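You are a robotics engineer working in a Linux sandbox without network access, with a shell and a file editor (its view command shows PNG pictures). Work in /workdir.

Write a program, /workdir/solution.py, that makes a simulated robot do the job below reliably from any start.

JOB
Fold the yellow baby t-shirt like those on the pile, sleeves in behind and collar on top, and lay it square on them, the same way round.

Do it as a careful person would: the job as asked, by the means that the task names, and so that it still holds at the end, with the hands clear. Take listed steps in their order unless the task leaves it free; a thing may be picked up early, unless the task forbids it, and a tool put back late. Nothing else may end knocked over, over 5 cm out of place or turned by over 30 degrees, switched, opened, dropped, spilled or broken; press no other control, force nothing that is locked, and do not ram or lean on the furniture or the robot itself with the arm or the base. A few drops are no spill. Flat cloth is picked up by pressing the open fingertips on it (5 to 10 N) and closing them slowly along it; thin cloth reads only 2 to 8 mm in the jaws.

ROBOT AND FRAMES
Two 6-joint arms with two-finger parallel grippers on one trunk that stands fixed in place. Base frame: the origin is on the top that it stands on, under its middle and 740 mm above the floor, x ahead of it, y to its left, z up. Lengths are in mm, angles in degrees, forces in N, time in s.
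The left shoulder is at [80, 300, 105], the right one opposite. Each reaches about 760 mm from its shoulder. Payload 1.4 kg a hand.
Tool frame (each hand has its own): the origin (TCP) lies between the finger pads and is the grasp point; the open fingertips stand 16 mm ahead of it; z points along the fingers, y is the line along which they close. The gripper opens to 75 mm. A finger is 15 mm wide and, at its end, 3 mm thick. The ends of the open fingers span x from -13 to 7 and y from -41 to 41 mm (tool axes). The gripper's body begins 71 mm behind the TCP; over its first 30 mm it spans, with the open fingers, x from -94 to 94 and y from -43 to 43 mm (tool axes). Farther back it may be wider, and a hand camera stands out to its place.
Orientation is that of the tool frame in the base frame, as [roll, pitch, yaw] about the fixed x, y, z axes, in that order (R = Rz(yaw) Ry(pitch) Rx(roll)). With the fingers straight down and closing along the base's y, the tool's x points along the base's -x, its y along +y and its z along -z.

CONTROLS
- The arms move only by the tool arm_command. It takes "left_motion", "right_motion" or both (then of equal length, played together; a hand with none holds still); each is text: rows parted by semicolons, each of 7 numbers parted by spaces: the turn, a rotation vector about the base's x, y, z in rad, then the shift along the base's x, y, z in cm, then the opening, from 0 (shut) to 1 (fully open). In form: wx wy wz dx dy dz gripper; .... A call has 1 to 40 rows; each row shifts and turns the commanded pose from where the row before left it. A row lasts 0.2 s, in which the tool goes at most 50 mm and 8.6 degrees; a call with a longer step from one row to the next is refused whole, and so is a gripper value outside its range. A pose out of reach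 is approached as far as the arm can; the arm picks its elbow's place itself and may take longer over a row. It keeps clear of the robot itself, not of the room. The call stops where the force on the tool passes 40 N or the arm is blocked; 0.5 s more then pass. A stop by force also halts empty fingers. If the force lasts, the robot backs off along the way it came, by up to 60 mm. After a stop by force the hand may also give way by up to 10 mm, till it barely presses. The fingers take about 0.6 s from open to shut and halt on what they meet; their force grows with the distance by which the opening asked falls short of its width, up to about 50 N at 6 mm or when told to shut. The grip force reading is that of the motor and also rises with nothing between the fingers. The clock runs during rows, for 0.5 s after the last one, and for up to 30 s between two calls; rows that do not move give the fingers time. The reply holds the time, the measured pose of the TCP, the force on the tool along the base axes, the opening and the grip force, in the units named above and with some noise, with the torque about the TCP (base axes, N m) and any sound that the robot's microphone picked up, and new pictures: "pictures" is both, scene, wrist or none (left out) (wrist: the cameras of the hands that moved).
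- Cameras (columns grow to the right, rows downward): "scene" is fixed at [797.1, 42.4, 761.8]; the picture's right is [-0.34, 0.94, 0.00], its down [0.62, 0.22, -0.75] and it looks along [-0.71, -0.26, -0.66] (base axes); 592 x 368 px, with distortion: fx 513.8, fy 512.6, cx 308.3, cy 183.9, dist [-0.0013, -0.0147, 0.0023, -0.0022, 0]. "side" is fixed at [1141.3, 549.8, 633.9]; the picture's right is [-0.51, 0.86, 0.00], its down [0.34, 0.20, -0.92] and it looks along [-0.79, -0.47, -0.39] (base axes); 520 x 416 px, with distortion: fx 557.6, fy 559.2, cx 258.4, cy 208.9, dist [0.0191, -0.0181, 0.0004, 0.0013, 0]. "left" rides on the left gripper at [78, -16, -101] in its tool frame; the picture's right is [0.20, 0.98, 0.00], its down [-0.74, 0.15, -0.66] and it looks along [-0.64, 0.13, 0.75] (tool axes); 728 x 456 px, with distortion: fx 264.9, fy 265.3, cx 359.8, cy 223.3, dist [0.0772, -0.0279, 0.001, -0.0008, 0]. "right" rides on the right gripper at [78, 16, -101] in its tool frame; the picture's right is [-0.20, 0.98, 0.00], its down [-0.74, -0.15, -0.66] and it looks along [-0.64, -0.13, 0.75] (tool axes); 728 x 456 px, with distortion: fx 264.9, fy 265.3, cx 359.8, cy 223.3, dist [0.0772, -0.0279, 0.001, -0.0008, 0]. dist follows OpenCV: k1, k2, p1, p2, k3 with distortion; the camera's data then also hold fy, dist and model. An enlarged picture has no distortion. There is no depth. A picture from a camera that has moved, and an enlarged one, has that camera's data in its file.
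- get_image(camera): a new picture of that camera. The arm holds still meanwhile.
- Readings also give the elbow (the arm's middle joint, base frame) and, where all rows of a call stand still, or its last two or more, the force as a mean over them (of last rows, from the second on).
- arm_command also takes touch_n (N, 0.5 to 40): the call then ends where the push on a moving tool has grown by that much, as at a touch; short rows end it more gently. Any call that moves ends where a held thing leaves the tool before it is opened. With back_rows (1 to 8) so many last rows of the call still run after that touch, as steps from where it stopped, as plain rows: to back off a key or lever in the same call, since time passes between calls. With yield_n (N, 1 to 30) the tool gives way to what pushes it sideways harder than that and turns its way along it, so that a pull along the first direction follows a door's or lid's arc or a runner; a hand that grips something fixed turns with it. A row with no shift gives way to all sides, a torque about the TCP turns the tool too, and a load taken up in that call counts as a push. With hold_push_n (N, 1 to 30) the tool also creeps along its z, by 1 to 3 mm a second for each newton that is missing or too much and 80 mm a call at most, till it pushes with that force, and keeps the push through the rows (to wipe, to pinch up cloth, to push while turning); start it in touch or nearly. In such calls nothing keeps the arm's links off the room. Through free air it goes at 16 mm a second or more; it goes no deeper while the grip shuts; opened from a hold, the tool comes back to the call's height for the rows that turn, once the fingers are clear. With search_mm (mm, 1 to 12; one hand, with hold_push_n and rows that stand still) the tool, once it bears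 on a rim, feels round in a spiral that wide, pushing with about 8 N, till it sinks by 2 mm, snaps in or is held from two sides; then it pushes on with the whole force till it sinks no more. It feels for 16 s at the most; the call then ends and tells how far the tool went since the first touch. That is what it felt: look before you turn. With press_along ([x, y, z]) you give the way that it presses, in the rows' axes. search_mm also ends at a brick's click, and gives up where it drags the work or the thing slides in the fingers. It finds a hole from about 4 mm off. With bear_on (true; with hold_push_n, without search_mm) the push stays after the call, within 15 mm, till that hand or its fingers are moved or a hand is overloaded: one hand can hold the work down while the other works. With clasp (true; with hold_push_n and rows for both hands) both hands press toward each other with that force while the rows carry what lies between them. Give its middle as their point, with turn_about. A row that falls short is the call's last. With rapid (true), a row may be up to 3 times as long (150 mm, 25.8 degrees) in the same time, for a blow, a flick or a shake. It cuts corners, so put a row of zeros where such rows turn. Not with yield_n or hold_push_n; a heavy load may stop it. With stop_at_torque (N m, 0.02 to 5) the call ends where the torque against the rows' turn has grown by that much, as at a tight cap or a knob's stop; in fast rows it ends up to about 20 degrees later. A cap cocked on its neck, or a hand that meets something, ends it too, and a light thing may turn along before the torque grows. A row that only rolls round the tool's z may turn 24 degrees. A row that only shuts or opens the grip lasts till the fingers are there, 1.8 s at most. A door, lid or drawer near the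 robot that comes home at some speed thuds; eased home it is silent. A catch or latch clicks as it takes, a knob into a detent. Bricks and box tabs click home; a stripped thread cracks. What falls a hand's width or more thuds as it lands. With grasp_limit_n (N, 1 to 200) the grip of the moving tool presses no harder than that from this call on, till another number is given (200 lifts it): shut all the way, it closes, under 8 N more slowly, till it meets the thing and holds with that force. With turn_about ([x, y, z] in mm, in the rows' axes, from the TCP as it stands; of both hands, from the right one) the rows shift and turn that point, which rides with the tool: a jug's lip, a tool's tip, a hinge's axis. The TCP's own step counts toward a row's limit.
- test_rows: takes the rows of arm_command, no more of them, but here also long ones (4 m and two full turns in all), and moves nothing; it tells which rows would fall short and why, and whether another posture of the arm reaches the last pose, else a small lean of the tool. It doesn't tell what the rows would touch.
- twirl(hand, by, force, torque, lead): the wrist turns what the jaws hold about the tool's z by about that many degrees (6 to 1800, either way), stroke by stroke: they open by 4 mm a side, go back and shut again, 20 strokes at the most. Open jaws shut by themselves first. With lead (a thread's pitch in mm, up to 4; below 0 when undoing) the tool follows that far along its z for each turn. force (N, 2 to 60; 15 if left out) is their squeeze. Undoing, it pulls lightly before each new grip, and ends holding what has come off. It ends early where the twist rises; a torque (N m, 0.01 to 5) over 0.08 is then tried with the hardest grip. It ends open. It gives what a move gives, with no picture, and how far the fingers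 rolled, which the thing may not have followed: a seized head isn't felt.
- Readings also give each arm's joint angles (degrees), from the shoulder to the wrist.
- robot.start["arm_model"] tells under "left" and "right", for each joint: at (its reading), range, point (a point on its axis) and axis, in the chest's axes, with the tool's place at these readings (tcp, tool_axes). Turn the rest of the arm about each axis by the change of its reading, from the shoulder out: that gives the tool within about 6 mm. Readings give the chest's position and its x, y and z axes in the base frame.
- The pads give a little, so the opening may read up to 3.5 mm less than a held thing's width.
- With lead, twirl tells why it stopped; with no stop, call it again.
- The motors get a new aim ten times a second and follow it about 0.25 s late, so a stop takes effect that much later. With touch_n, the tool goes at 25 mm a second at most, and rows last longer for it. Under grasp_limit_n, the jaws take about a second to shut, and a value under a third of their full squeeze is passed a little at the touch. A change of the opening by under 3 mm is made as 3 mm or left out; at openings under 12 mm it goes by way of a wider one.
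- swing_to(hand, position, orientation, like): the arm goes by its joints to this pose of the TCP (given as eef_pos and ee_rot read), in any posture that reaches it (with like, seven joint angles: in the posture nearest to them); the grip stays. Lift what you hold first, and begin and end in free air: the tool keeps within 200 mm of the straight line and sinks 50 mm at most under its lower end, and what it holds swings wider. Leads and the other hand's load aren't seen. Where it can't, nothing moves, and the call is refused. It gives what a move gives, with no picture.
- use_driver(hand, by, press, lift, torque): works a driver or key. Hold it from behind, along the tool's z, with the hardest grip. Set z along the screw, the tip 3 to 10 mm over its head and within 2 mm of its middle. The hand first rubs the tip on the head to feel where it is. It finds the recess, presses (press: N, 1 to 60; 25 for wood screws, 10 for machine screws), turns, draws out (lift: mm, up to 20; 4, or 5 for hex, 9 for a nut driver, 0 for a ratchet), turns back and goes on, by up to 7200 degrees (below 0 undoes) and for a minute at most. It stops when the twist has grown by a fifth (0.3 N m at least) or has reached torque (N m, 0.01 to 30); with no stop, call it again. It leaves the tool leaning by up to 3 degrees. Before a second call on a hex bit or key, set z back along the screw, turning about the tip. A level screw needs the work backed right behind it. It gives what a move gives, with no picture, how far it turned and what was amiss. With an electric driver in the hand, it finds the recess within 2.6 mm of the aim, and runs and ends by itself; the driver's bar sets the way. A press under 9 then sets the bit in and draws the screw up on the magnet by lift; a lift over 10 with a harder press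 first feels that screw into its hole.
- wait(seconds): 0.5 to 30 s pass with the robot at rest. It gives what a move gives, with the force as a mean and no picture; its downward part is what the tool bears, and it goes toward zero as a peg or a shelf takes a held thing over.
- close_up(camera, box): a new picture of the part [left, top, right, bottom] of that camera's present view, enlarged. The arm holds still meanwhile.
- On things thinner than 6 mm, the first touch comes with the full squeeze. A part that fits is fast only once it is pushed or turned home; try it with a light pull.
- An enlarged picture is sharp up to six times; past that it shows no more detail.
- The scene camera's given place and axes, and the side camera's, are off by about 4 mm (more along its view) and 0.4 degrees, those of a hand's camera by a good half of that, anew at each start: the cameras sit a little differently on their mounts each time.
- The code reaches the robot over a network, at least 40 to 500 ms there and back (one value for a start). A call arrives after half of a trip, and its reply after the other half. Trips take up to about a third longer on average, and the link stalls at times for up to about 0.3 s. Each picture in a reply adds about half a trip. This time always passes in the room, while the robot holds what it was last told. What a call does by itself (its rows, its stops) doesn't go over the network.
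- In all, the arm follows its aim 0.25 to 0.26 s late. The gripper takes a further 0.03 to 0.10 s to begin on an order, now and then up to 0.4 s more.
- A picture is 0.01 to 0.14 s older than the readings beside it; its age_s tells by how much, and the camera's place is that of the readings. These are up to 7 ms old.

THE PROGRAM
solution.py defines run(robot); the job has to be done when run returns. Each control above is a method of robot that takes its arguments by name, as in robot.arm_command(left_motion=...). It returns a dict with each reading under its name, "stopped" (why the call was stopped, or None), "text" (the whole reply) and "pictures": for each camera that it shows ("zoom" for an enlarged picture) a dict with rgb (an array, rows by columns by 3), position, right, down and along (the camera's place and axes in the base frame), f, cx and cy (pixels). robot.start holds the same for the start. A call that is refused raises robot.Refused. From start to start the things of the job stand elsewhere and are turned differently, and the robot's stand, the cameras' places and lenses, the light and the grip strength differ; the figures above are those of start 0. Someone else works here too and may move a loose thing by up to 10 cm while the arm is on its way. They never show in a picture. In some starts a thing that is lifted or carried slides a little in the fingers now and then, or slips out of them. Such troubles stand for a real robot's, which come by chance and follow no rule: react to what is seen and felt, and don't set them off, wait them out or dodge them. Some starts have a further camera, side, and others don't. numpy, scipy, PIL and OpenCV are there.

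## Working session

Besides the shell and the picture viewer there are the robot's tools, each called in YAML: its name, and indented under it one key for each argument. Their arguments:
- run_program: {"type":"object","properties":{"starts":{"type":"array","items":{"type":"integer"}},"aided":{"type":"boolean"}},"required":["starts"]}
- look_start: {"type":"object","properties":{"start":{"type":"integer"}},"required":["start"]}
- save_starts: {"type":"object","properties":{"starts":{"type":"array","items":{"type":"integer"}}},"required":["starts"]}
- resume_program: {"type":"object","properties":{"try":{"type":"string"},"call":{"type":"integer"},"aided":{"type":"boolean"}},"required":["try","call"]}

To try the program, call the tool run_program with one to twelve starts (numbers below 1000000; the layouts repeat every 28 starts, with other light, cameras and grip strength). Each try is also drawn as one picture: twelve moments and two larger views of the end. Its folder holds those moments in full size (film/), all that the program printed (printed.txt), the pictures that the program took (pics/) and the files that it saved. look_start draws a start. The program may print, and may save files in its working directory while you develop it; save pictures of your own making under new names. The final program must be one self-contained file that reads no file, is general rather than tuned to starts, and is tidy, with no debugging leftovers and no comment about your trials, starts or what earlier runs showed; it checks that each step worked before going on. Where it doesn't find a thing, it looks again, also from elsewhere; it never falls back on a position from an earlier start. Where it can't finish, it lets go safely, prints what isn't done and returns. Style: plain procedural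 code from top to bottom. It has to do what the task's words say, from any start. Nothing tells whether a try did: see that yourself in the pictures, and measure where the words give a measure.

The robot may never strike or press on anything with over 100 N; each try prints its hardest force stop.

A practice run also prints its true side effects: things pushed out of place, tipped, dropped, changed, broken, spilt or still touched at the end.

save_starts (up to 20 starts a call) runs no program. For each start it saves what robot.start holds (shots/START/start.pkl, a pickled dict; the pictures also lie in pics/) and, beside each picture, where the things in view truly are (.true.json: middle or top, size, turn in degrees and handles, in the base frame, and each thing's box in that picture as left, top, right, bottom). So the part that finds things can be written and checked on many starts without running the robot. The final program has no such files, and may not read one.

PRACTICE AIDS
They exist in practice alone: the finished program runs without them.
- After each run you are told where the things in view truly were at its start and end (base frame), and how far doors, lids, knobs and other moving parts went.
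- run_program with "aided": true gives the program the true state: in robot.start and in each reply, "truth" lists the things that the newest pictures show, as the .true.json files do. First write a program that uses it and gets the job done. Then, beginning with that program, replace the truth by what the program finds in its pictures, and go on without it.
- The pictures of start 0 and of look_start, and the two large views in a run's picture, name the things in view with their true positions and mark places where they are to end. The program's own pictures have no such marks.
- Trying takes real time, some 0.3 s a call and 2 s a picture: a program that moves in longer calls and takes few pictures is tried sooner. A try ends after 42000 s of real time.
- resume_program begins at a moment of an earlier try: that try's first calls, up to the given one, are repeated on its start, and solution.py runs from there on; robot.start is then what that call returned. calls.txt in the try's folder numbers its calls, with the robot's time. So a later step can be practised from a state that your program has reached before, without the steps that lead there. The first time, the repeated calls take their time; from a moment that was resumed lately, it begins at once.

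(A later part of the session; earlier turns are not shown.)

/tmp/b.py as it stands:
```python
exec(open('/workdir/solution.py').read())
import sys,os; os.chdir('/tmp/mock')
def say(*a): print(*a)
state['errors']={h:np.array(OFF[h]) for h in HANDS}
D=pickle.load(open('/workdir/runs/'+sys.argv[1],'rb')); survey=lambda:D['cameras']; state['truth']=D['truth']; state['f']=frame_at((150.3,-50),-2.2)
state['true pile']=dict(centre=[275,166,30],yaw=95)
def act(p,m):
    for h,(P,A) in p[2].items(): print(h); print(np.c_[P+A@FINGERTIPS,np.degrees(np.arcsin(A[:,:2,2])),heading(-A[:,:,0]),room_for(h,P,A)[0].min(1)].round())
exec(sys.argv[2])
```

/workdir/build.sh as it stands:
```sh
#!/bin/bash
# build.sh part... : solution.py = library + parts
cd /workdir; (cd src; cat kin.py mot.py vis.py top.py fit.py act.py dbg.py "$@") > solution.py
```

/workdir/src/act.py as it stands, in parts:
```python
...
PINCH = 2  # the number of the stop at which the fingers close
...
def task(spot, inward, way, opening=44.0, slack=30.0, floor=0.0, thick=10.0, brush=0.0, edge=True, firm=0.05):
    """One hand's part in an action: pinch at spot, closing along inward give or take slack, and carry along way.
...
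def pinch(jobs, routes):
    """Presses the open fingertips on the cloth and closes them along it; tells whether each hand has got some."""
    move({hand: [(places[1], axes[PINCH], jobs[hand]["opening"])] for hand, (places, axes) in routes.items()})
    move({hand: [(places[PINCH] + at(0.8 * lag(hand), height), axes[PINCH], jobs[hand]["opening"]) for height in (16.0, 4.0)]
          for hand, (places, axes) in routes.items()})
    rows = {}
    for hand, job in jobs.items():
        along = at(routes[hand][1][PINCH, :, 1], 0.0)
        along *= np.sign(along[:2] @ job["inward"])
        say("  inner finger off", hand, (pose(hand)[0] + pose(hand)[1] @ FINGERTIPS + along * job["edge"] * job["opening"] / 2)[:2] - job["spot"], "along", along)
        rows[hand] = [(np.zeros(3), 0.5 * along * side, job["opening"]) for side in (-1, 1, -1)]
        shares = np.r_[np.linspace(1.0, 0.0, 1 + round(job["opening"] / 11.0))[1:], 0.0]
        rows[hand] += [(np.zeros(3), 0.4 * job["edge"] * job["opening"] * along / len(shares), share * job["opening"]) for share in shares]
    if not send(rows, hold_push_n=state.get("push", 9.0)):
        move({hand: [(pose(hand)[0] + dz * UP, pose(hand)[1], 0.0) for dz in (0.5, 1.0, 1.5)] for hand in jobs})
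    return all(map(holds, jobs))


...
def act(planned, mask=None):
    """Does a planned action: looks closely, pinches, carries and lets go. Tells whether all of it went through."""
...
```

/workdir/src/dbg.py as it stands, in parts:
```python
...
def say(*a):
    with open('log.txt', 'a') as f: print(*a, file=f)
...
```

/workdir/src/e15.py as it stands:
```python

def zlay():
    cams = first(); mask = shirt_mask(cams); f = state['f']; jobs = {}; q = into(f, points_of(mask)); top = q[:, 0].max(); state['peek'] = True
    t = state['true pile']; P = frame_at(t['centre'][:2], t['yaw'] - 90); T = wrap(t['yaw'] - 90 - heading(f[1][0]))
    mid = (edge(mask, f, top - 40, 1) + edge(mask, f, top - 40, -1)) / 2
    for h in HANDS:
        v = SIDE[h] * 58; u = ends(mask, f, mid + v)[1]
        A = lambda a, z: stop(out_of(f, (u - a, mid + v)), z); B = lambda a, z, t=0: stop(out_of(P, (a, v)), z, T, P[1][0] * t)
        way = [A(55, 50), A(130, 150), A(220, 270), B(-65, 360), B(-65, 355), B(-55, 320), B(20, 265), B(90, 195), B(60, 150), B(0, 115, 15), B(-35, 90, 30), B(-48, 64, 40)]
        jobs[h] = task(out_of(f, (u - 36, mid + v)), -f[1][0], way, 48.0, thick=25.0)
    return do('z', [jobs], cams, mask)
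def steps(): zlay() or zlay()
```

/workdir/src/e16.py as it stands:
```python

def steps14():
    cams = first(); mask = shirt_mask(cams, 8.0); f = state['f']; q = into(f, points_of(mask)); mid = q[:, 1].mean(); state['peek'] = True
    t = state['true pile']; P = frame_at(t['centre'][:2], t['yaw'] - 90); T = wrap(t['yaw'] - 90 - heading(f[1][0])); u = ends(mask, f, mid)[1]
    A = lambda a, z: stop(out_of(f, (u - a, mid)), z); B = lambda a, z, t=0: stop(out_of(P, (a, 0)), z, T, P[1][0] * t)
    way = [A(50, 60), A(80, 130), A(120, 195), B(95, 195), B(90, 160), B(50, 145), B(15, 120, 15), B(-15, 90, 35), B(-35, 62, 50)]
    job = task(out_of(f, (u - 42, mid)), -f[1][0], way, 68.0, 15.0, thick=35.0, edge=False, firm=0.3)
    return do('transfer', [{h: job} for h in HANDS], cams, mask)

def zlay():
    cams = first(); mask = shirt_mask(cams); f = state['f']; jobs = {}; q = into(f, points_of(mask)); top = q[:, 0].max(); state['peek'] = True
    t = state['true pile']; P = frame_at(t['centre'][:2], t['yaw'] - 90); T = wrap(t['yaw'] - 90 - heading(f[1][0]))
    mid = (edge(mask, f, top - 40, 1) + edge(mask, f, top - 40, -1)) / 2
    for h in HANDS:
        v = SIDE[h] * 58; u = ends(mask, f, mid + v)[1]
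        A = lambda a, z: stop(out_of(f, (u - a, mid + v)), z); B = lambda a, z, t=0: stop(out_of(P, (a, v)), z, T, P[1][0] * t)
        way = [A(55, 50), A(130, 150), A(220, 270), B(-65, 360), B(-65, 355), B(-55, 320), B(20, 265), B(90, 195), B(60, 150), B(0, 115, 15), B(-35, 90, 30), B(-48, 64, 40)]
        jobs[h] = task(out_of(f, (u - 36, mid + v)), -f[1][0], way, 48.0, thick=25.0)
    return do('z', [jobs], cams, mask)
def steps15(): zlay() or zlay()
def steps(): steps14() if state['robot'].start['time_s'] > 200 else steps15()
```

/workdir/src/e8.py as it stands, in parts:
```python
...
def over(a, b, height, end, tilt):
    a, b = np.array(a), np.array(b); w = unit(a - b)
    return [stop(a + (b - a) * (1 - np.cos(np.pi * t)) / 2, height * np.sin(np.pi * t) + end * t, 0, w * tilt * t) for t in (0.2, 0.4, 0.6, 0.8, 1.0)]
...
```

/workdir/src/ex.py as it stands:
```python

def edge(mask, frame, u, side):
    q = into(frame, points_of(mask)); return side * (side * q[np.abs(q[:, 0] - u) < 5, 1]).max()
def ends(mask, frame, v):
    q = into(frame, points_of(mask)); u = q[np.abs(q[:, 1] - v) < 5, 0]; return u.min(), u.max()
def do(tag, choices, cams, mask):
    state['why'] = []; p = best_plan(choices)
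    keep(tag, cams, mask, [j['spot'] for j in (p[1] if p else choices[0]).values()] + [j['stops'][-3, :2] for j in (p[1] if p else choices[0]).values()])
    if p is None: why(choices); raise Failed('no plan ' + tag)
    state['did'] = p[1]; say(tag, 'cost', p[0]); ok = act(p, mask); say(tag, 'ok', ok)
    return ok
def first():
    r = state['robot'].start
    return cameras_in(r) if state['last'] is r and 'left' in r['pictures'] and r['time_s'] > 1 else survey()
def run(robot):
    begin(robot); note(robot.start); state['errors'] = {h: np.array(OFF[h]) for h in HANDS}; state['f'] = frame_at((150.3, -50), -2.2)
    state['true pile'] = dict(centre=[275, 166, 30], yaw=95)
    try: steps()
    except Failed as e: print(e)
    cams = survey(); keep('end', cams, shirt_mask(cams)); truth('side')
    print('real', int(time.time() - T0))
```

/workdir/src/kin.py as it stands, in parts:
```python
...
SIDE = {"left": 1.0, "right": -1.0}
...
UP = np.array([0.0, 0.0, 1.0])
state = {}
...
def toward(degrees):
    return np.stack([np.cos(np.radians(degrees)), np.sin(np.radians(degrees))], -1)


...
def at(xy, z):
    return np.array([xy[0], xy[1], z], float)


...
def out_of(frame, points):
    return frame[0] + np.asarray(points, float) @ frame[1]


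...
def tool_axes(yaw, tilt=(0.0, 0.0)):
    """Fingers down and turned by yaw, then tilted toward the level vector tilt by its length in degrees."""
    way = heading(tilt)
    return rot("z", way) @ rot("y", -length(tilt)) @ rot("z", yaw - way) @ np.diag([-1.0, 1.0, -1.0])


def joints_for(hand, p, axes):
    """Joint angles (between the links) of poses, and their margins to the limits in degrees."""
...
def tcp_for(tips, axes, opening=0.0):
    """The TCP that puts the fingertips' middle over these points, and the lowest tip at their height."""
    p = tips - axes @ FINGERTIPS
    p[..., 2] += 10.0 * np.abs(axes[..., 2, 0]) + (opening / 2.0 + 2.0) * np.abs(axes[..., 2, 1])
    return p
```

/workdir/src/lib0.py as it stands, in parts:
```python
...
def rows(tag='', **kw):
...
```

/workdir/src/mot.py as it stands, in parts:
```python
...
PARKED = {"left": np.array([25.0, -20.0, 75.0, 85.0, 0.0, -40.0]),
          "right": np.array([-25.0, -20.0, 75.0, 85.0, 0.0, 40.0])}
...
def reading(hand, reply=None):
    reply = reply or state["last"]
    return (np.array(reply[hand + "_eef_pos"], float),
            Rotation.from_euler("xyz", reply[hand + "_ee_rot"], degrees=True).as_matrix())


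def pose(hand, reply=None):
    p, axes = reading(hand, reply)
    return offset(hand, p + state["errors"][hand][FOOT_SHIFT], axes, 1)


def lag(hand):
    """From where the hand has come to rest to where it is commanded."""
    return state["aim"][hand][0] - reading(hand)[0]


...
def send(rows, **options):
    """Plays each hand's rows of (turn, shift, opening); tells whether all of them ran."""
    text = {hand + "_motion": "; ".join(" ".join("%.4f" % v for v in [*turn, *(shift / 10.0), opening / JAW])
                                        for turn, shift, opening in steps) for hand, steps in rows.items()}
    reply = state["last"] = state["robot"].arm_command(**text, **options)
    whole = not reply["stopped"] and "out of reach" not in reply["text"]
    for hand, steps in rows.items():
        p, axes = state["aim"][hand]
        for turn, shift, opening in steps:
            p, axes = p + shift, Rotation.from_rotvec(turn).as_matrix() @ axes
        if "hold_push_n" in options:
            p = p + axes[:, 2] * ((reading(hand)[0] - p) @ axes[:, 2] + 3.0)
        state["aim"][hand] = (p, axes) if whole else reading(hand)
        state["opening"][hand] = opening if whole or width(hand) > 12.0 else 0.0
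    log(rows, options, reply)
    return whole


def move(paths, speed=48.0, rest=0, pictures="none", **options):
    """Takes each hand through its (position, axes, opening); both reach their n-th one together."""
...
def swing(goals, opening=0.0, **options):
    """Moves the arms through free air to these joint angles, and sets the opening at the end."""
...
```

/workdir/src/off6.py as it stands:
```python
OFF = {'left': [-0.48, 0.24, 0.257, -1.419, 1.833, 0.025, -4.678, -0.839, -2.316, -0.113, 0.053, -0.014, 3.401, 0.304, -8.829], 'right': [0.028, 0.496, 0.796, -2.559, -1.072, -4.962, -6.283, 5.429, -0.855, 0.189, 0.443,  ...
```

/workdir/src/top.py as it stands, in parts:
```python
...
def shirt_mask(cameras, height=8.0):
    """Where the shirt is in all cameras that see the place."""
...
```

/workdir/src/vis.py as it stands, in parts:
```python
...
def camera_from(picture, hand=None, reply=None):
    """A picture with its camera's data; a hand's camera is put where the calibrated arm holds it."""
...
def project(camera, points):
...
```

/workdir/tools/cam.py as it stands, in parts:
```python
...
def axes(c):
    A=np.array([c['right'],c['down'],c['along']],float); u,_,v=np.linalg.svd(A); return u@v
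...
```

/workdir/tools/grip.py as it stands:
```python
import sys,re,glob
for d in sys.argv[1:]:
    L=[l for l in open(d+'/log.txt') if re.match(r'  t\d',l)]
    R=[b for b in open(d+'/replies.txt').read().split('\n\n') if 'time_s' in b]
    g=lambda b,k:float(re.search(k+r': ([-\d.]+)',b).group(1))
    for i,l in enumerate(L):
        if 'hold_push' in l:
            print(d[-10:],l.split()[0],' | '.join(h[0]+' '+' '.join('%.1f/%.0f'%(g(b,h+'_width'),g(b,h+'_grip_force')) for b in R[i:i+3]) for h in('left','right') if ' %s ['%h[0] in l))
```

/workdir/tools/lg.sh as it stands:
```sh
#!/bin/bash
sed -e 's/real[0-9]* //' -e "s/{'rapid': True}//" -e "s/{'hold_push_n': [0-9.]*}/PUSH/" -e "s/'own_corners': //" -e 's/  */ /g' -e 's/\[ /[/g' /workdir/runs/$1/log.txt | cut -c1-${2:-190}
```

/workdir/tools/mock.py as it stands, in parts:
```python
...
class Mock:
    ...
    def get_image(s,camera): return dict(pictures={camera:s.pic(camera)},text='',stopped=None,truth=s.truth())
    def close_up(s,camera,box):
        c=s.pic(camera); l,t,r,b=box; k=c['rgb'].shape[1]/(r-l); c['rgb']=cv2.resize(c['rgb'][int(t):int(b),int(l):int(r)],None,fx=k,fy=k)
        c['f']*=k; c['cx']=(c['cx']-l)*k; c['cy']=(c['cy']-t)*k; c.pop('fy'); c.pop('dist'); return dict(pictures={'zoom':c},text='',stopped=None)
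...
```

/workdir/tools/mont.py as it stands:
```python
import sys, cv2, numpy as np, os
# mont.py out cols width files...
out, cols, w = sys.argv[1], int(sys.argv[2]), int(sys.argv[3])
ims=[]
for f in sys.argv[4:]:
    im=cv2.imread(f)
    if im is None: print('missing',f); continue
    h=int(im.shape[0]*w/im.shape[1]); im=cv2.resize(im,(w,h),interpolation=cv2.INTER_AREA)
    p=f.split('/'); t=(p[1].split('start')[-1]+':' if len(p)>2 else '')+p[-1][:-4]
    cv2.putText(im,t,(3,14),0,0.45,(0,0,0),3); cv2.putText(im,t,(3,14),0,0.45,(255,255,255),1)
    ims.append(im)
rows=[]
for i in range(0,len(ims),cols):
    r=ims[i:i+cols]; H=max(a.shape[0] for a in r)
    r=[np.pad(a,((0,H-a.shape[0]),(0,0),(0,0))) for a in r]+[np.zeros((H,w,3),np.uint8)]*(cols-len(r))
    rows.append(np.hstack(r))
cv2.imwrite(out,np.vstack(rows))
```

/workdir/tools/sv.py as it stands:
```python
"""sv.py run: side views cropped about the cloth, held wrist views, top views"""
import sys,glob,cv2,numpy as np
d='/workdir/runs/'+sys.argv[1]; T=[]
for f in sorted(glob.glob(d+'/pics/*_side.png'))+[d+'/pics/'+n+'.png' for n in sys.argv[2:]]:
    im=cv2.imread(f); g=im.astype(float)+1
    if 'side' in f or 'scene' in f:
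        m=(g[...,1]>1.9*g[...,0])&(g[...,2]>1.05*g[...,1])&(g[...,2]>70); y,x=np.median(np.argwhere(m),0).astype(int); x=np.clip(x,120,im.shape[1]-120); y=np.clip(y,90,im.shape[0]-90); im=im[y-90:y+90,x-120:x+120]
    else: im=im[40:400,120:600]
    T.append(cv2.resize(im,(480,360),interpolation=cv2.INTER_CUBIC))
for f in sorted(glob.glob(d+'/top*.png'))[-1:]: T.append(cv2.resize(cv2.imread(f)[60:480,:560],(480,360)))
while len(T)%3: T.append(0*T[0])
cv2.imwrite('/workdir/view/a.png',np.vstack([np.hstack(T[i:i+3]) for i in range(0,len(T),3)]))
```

View /workdir/view/a.png

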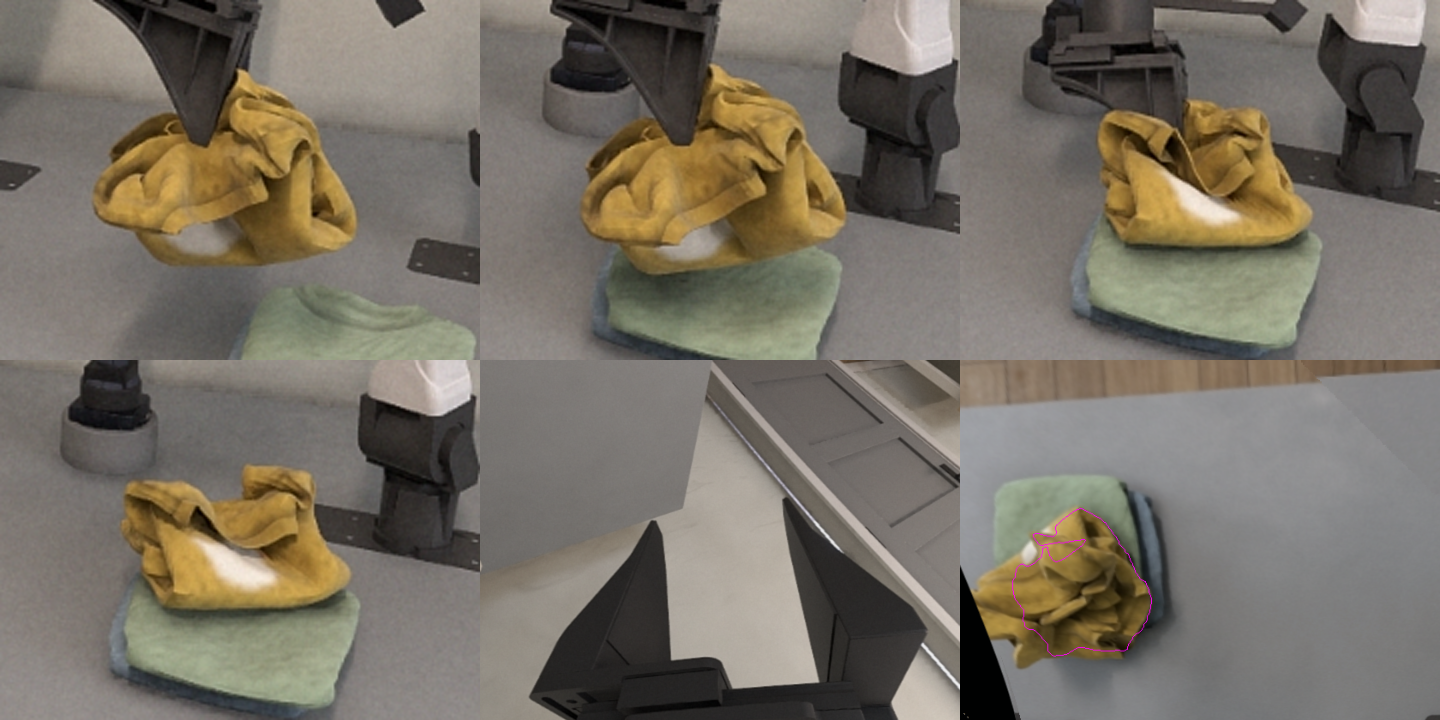

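```bash
cd /workdir
python3 - <<'E'
s=open('/workdir/src/act.py').read()
s=s.replace('''(np.zeros(3), 0.4 * job["edge"] * job["opening"] * along / len(shares), share * job["opening"]) for share in shares]''','''(np.zeros(3), (0.3 + 0.4 * job["edge"] * job["opening"] / len(shares)) * along, share * job["opening"]) for share in shares]''')
open('/workdir/src/act.py','w').write(s)
s=open('/workdir/src/e15.py').read().replace("(u - 36, mid + v)), -f[1][0], way, 48.0, thick=25.0)","(u - 26, mid + v)), -f[1][0], way, 44.0, thick=25.0, edge=False)").replace('def steps','def steps15')
s+='''
def shot(p):
    c = project(camera_from(state['side']), p); state['robot'].close_up(camera='side', box=[int(c[0] - 40), int(c[1] - 36), int(c[0] + 40), int(c[1] + 24)])
    P, A = pose('right'); say('tilt', np.degrees(np.arcsin(A[2, 1])), A[:, 1])
def study():
    cams = first(); mask = shirt_mask(cams); f = state['f']; h = 'right'; u = ends(mask, f, -62)[1]; state['side'] = state['robot'].get_image(camera='side')['pictures']['side']
    spot = out_of(f, (u - 30, -62)); axes = tool_axes(92.0, 22 * toward(92.0) + 2 * toward(182.0)); p = tcp_for(at(spot + (22, 0), 0), axes, 44.0); w = at(toward(182.0), 0)
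    swing({**PARKED, h: joints_for(h, p + 80 * UP, axes)[0]}, 44.0); move({h: [(p + 30 * UP, axes, 44.0)]}); move({h: [(p + at(0.8 * lag(h), z), axes, 44.0) for z in (16, 4)]}); shot(at(spot, 0))
    send({h: [(np.zeros(3), 0.5 * w * s, 44.0) for s in (-1, 1, -1)]}, hold_push_n=9.0); shot(at(spot, 0))
    for o in (33, 22, 12.5, 0): send({h: [(np.zeros(3), 4 * w, o)]}, hold_push_n=9.0); shot(at(spot, 0))
    raise SystemExit
def steps(): study() if state['robot'].start['time_s'] > 200 else steps15()
'''
open('/workdir/src/e16.py','w').write(s)
E
sed -i 's/    except Failed as e: print(e)/    except Failed as e: print(e)\n    except SystemExit: return/' src/ex.py; ./build.sh off6.py ex.py e16.py; SCENE=4 python3 tools/mock.py 6
```

```text
real 9
mock 6 t 26 held 12 calls 10
```

resume_program:
  try: "021_start6"
  call: 76
  aided: true

```text
start 6: the program ran to its end; ended at 229 s after 15 calls; force stops 0; side effects: wr tee is still touched; picture: runs/031_start6/film.png
truly, at the start (base frame, mm): baby t-shirt middle [324.0, -192.0, 28.0], its own corners (two of the hem, then the upper outer ends) [[347.0, -171.0, 1.0], [314.0, -150.0, 1.0], [268.0, -218.0, 1.0], [384.0, -113.0, 24.0]], the middle of its top edge [387.0, -243.0, 8.0], 25% lying open; folded baby t-shirt middle [275.0, 166.0, 30.0], turned 95.0 degrees; folded baby t-shirt middle [279.0, 164.0, 10.0], turned 92.0 degrees
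truly, at the end (base frame, mm): baby t-shirt middle [372.0, -50.0, 15.0], its own corners (two of the hem, then the upper outer ends) [[415.0, -86.0, 21.0], [426.0, -31.0, 30.0], [397.0, 12.0, 19.0], [408.0, -31.0, 8.0]], the middle of its top edge [479.0, -63.0, 2.0], 30% lying open; folded baby t-shirt middle [291.0, 194.0, 30.0], turned 92.0 degrees; folded baby t-shirt middle [276.0, 184.0, 10.0], turned 91.0 degrees
```

resume_program:
  try: "021_start6"
  call: 64
  aided: true

```text
start 6: the program ran to its end; ended at 242 s after 13 calls; force stops 0; side effects: none; picture: runs/032_start6/film.png
truly, at the start (base frame, mm): baby t-shirt middle [324.0, -192.0, 28.0], its own corners (two of the hem, then the upper outer ends) [[347.0, -171.0, 1.0], [314.0, -150.0, 1.0], [268.0, -218.0, 1.0], [384.0, -113.0, 24.0]], the middle of its top edge [387.0, -243.0, 8.0], 25% lying open; folded baby t-shirt middle [275.0, 166.0, 30.0], turned 95.0 degrees; folded baby t-shirt middle [279.0, 164.0, 10.0], turned 92.0 degrees
truly, at the end (base frame, mm): baby t-shirt middle [335.0, -57.0, 9.0], its own corners (two of the hem, then the upper outer ends) [[168.0, -72.0, 19.0], [175.0, -30.0, 16.0], [409.0, -2.0, 17.0], [412.0, -43.0, 8.0]], the middle of its top edge [484.0, -70.0, 2.0], 48% lying open
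real 328
```

```bash
cd /workdir; tools/lg.sh 031_start6 | grep -vE "close look|room"; tools/lg.sh 032_start6 | grep -E "PUSH|cost| n1[0-9] "; python3 tools/grip.py runs/032_start6; python3 tools/mont.py view/a.png 3 520 runs/031_start6/pics/*zoom.png || ls runs/031_start6/pics
```

```text
 t218.7 n13 l [321 386 276] lag[-3 7 3] F[2 0 2] w44.2 | r [458 -118 88] lag[2 -5 -4] F[-2 0 -1] w44.3 
 t219.8 n2 r [455 -121 39] lag[5 -2 -5] F[0 1 2] w44.3 
 t220.9 n2 r [460 -121 13] lag[4 -3 -5] F[0 1 1] w44.3 
tilt 3.015542634191691 [-1. -0. 0.1]
 t222.5 n3 r [462 -117 3] lag[2 -3 -5] F[-1 0 2] w44.3 PUSH 
tilt 2.5304945281310647 [-1. -0. 0.]
 t223.7 n1 r [457 -118 -2] lag[2 -1 -4] F[4 0 0] w33.3 PUSH 
tilt 3.225220722397856 [-1. -0. 0.1]
 t225.4 n1 r [453 -119 -2] lag[2 0 -3] F[4 0 0] w22.2 PUSH 
tilt 2.831464715694339 [-1. -0. 0.]
 t227.2 n1 r [450 -117 -4] lag[1 -1 -4] F[5 0 2] w12.2 PUSH 
tilt 2.5776362299635367 [-1. -0. 0.]
 t228.9 n1 r [448 -117 -4] lag[-1 -1 -4] F[4 -1 5] w0.0 PUSH 
tilt 1.8127409614758412 [-1. -0. 0.]
z cost 26.550527630579836
 t192.7 n15 l [447 -8 99] lag[2 1 -3] F[-3 2 -1] w43.5 | r [449 -120 96] lag[0 -3 -2] F[-2 0 1] w44.5 
 t203.4 n8 l [443 -19 2] lag[4 4 -7] F[0 4 13] w3.8 | r [453 -117 -5] lag[-2 1 -3] F[-1 -3 9] w0.0 PUSH 
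z cost 28.058658293597883
 t221.1 n15 l [438 -10 96] lag[5 1 0] F[-1 0 0] w44.2 | r [448 -124 95] lag[1 -2 -1] F[-3 0 -1] w44.0 
 t236.5 n8 l [439 -18 1] lag[5 1 -5] F[3 3 13] w4.5 | r [446 -121 -3] lag[5 1 -3] F[0 -1 11] w0.0 PUSH 
 t241.6 n15 l [343 9 430] lag[2 2 5] F[2 -1 4] w0.0 | r [352 -158 388] lag[-4 2 2] F[1 0 0] w0.0 
032_start6 t203.4 l 3.8/51 39.8/0 0.0/39 | r 0.0/10 39.8/0 0.0/39
032_start6 t236.5 l 4.5/51 39.4/0 0.0/39 | r 0.0/39 39.8/0 0.0/39
```

View /workdir/view/a.png

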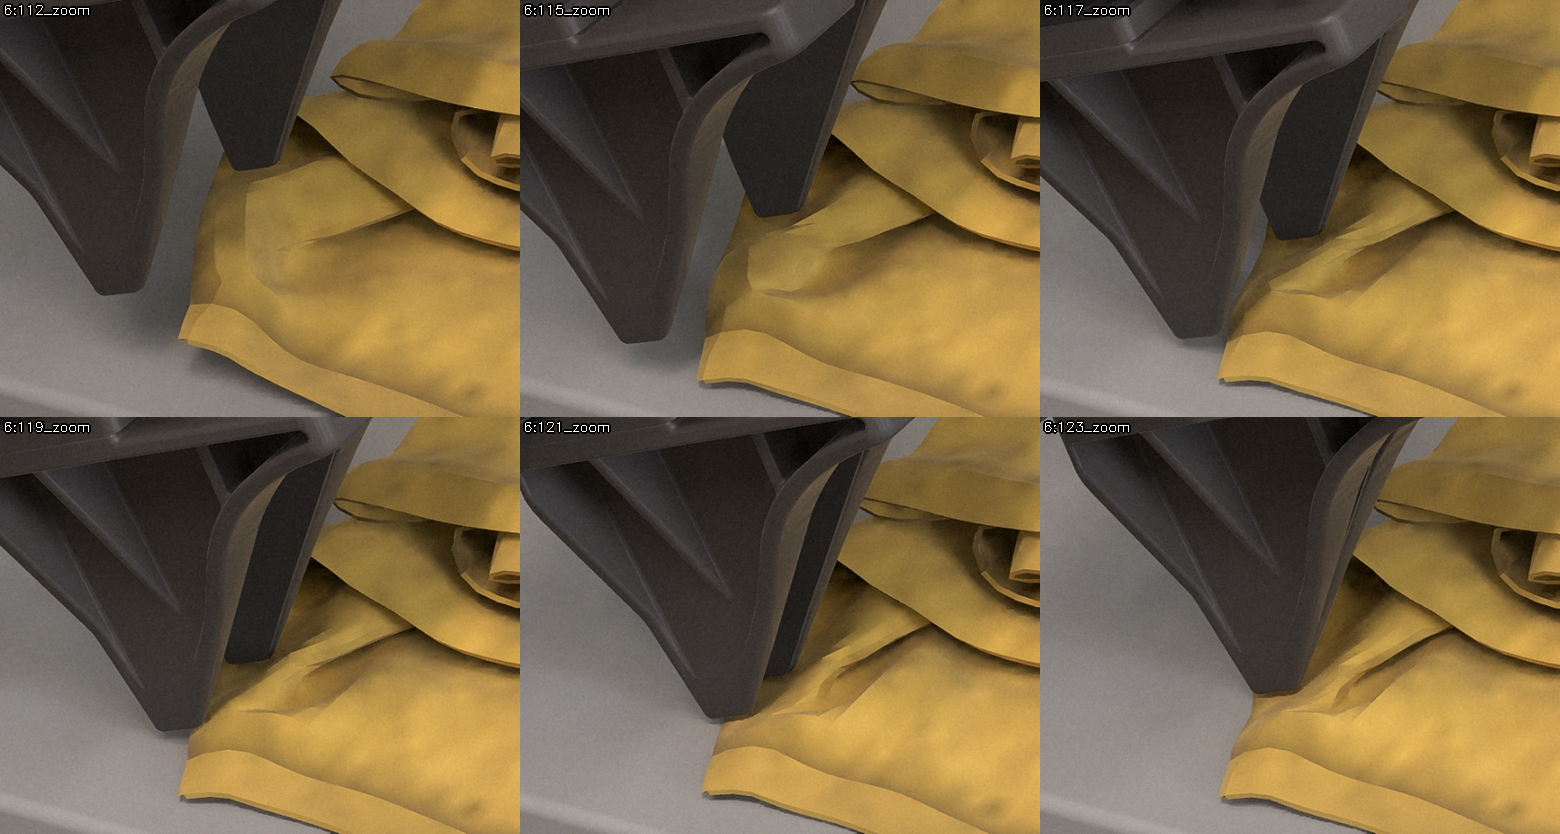

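```bash
cd /workdir
python3 - <<'E'
s=open('/workdir/src/act.py').read()
s=s.replace('''(0.3 + 0.4 * job["edge"] * job["opening"] / len(shares)) * along, share * job["opening"]) for share in shares]''','''(3.5 if job["edge"] else 1.2 * (-1) ** i) * along, share * job["opening"]) for i, share in enumerate(shares)]''')
s=s.replace("for side in (-1, 1, -1)]","for side in (-1, 1) * 3]").replace("in (16.0, 4.0)]","in (14.0, 0.0)]")
open('/workdir/src/act.py','w').write(s)
s=open('/workdir/src/e15.py').read().replace("(u - 36, mid + v)), -f[1][0], way, 48.0","(u - 26, mid + v)), -f[1][0], way, 44.0")
open('/workdir/src/e15.py','w').write(s)
E
./build.sh off6.py ex.py e15.py; SCENE=4 python3 tools/mock.py 6
```

```text
real 12
mock 6 t 26 held 13 calls 10
```

resume_program:
  try: "021_start6"
  call: 64
  aided: true

```text
start 6: the program ran to its end; ended at 230 s after 13 calls; force stops 0; side effects: none; picture: runs/033_start6/film.png
truly, at the start (base frame, mm): baby t-shirt middle [324.0, -192.0, 28.0], its own corners (two of the hem, then the upper outer ends) [[347.0, -171.0, 1.0], [314.0, -150.0, 1.0], [268.0, -218.0, 1.0], [384.0, -113.0, 24.0]], the middle of its top edge [387.0, -243.0, 8.0], 25% lying open; folded baby t-shirt middle [275.0, 166.0, 30.0], turned 95.0 degrees; folded baby t-shirt middle [279.0, 164.0, 10.0], turned 92.0 degrees
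truly, at the end (base frame, mm): baby t-shirt middle [330.0, -60.0, 10.0], its own corners (two of the hem, then the upper outer ends) [[162.0, -78.0, 14.0], [170.0, -30.0, 16.0], [407.0, -9.0, 24.0], [410.0, -49.0, 10.0]], the middle of its top edge [479.0, -70.0, 2.0], 46% lying open; folded baby t-shirt middle [291.0, 194.0, 30.0], turned 92.0 degrees
real 164
```

```bash
cd /workdir; R=$(ls runs | tail -1); tools/lg.sh $R | grep -vE "close look|room|KEPT"; python3 tools/sv.py $R $(ls runs/$R/pics/*left.png | xargs -n1 basename | sed 's/.png//' | tail -1)
```

```text
z cost 29.310384112939467
 t194.1 n15 l [471 -7 98] lag[0 -2 -1] F[3 -1 2] w43.5 | r [473 -122 96] lag[-2 -4 -2] F[-3 0 0] w44.5 
 t195.7 n2 l [472 -10 49] lag[-2 0 -4] F[0 -1 2] w43.5 | r [469 -124 42] lag[1 -1 1] F[3 0 0] w44.5 
 t196.9 n2 l [467 -8 7] lag[2 -2 0] F[4 -1 1] w43.5 | r [469 -127 6] lag[2 0 -3] F[-1 0 1] w44.5 
 inner finger off left [-2.8 2.4] along [-1. 0.1 -0. ]
 inner finger off right [-1.6 -1.2] along [-1. 0.1 0. ]
 t199.8 n11 l [456 -27 3] lag[-7 9 -9] F[4 2 12] w5.3 | r [458 -120 -6] lag[-5 0 -3] F[3 0 10] w0.0 PUSH 
 t201.2 n3 l [465 -32 47] lag[-9 6 1] F[0 0 -1] w40.3 | r [466 -119 35] lag[-7 -1 4] F[1 1 -1] w40.0 
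z ok False
 t205.8 n20 l [349 8 436] lag[-4 4 -1] F[-2 1 -4] w0.0 | r [347 -157 387] lag[0 1 3] F[-2 0 -3] w0.0 
z cost 28.482164204104016
 t217.6 n15 l [458 -15 97] lag[4 0 -1] F[-6 2 -2] w44.5 | r [461 -128 97] lag[-3 -3 -2] F[-5 -1 -2] w44.2 
 t219.2 n2 l [460 -16 46] lag[3 0 -1] F[-1 0 0] w44.5 | r [456 -129 44] lag[1 -1 0] F[3 0 2] w44.2 
 t220.2 n2 l [459 -15 8] lag[5 0 -2] F[0 1 1] w44.5 | r [458 -132 7] lag[1 0 -2] F[0 1 1] w44.2 
 inner finger off left [-2.7 0.8] along [-1. 0.1 -0. ]
 inner finger off right [-0.3 -1.4] along [-1. 0.1 0. ]
 t223.2 n11 l [449 -26 2] lag[-3 6 -7] F[4 0 10] w5.1 | r [447 -122 -4] lag[-6 -2 -4] F[2 -2 10] w0.0 PUSH 
 t224.7 n3 l [451 -31 44] lag[-2 5 3] F[0 1 -1] w40.2 | r [452 -121 36] lag[-6 -1 5] F[1 0 -1] w40.0 
z ok False
 t229.3 n20 l [342 12 429] lag[3 -1 6] F[-2 0 -4] w0.0 | r [350 -157 387] lag[-3 1 3] F[-1 1 -2] w0.0 
TRUTH {'centre': [330, -60, 10], 'top_z': 43.0, [[162, -78, 14], [170, -30, 16], [407, -9, 24], [410, -49, 10]], 'lies_open': 0.46, 'neck': [479, -70, 2]}
```

View /workdir/view/a.png

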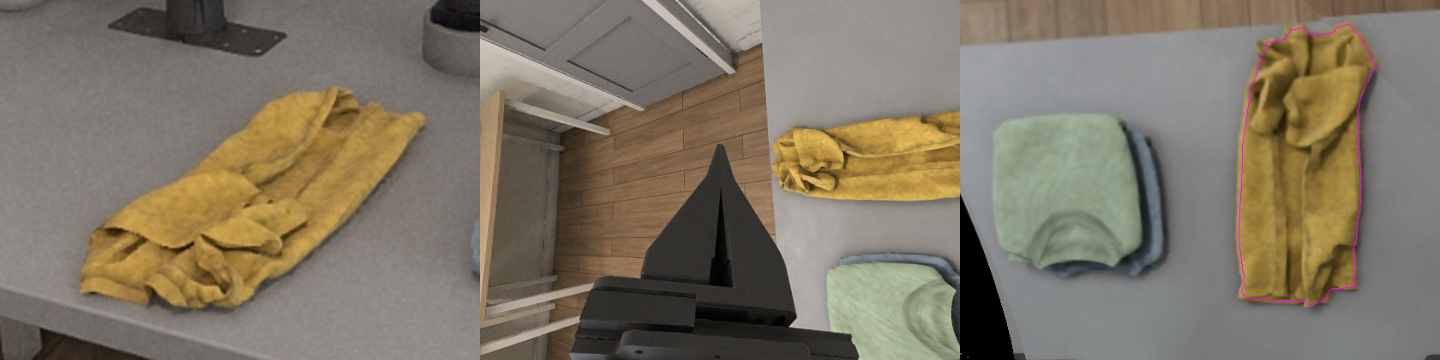

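```bash
cd /workdir
python3 - <<'E'
s=open('/workdir/src/act.py').read()
s=s.replace('hold_push_n=state.get("push", 9.0))','hold_push_n=state.get("push", 9.0), press_along=[0, 0, -1])')
open('/workdir/src/act.py','w').write(s)
s=open('/workdir/src/mot.py').read()
s=s.replace("p = p + axes[:, 2] * ((reading(hand)[0] - p) @ axes[:, 2] + 3.0)","p = at(p, reading(hand)[0][2] - 5.0)")
open('/workdir/src/mot.py','w').write(s)
s=open('/workdir/src/e15.py').read().replace("task(out_of(f, (u - 26, mid + v)), -f[1][0], way, 44.0, thick=25.0)","task(out_of(f, (top - 58, edge(mask, f, top - 58, SIDE[h]) - SIDE[h] * 24)), -SIDE[h] * f[1][1], way, 50.0, 40.0, thick=30.0)")
s=s.replace("v = SIDE[h] * 58; u = ends(mask, f, mid + v)[1]","v = SIDE[h] * 56; u = top - 30").replace("B(-65, 360), B(-65, 355), B(-55, 320), B(20, 265), B(90, 195), B(60, 150), B(0, 115, 15), B(-35, 90, 30), B(-48, 64, 40)","B(-65, 335), B(-65, 330), B(-55, 295), B(20, 245), B(90, 175), B(60, 135), B(10, 105, 15), B(-22, 85, 30), B(-33, 64, 40)")
open('/workdir/src/e15.py','w').write(s)
E
./build.sh off6.py ex.py e15.py; python3 /tmp/b.py 023_start6/top01_half.pkl 'first=survey; zlay()' | cut -c1-150
```

```text
KEPT 1 z area 44499 {'top_z': 44.0, 'own_corners': [[159, -85, 14], [162, -35, 16], [395, 8, 26], [412, -32, 8]], 'lies_open': 0.5, 'neck': [483, -65,
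z cost 21.072769511484804
left
[[430.  21.  99.  11.  -5.  -1.   6.]
 [430.  21.  46.   8.  -3.  -2.  10.]
 [430.  21.   2.   7.  -2.  -2.  17.]
 [402.  -7.  51.   5.  -7.  -1.  12.]
 [365.  -6. 102.   7. -10.  -1.  13.]
 [327.  -4. 153.  11. -14.  -0.  14.]
 [282.  -2. 213.  16. -18.   2.  11.]
 [237.  -1. 275.  22. -22.   4.   6.]
 [227.  72. 297.  29. -23.  10.   7.]
 [216. 144. 320.  39. -22.  18.   6.]
 [205. 216. 343.  50. -19.  28.   6.]
 [205. 216. 338.  49. -18.  28.   6.]
 [215. 217. 302.  43. -17.  22.   6.]
 [290. 224. 251.  36. -16.  17.  15.]
 [325. 227. 215.  30. -13.  14.  18.]
 [360. 230. 180.  27. -11.  12.  23.]
 [330. 227. 139.  25. -10.  10.  29.]
 [280. 223. 109.  24.  -8.  10.  26.]
 [248. 220.  90.  28.  -6.  11.  12.]
 [237. 219.  69.  32.  -4.  13.   6.]
 [229. 218.  80.  33.  -4.  13.   6.]
 [197. 215. 125.  33.  -5.  12.  14.]]
right
[[ 423. -144.   99.   17.    1.   -4.   22.]
 [ 423. -144.   48.   17.    1.   -4.   34.]
 [ 423. -144.    4.   17.    1.   -4.   28.]
 [ 398. -119.   53.   19.    6.   -5.   39.]
 [ 360. -117.  103.   19.   10.   -5.   31.]
 [ 323. -116.  154.   20.   14.   -5.   24.]
 [ 278. -114.  214.   22.   19.   -6.   15.]
 [ 233. -113.  275.   25.   24.   -8.    6.]
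 [ 227.  -40.  297.   23.   27.   -6.    6.]
 [ 221.   32.  318.   22.   31.   -5.    7.]
 [ 215.  105.  340.   22.   37.   -5.    6.]
 [ 215.  105.  335.   22.   36.   -5.    6.]
 [ 225.  105.  300.   21.   31.   -4.    7.]
 [ 300.  112.  250.   20.   27.   -3.    7.]
 [ 335.  115.  214.   20.   24.   -3.    6.]
 [ 370.  118.  179.   21.   22.   -3.    6.]
 [ 340.  115.  139.   20.   20.   -3.   21.]
 [ 290.  111.  109.   21.   18.   -2.   34.]
 [ 258.  108.   90.   26.   17.   -3.   42.]
 [ 247.  107.   70.   31.   17.   -5.   38.]
 [ 239.  107.   80.   31.   17.   -5.   35.]
 [ 207.  104.  125.   32.   17.   -5.   24.]]
z ok None
```

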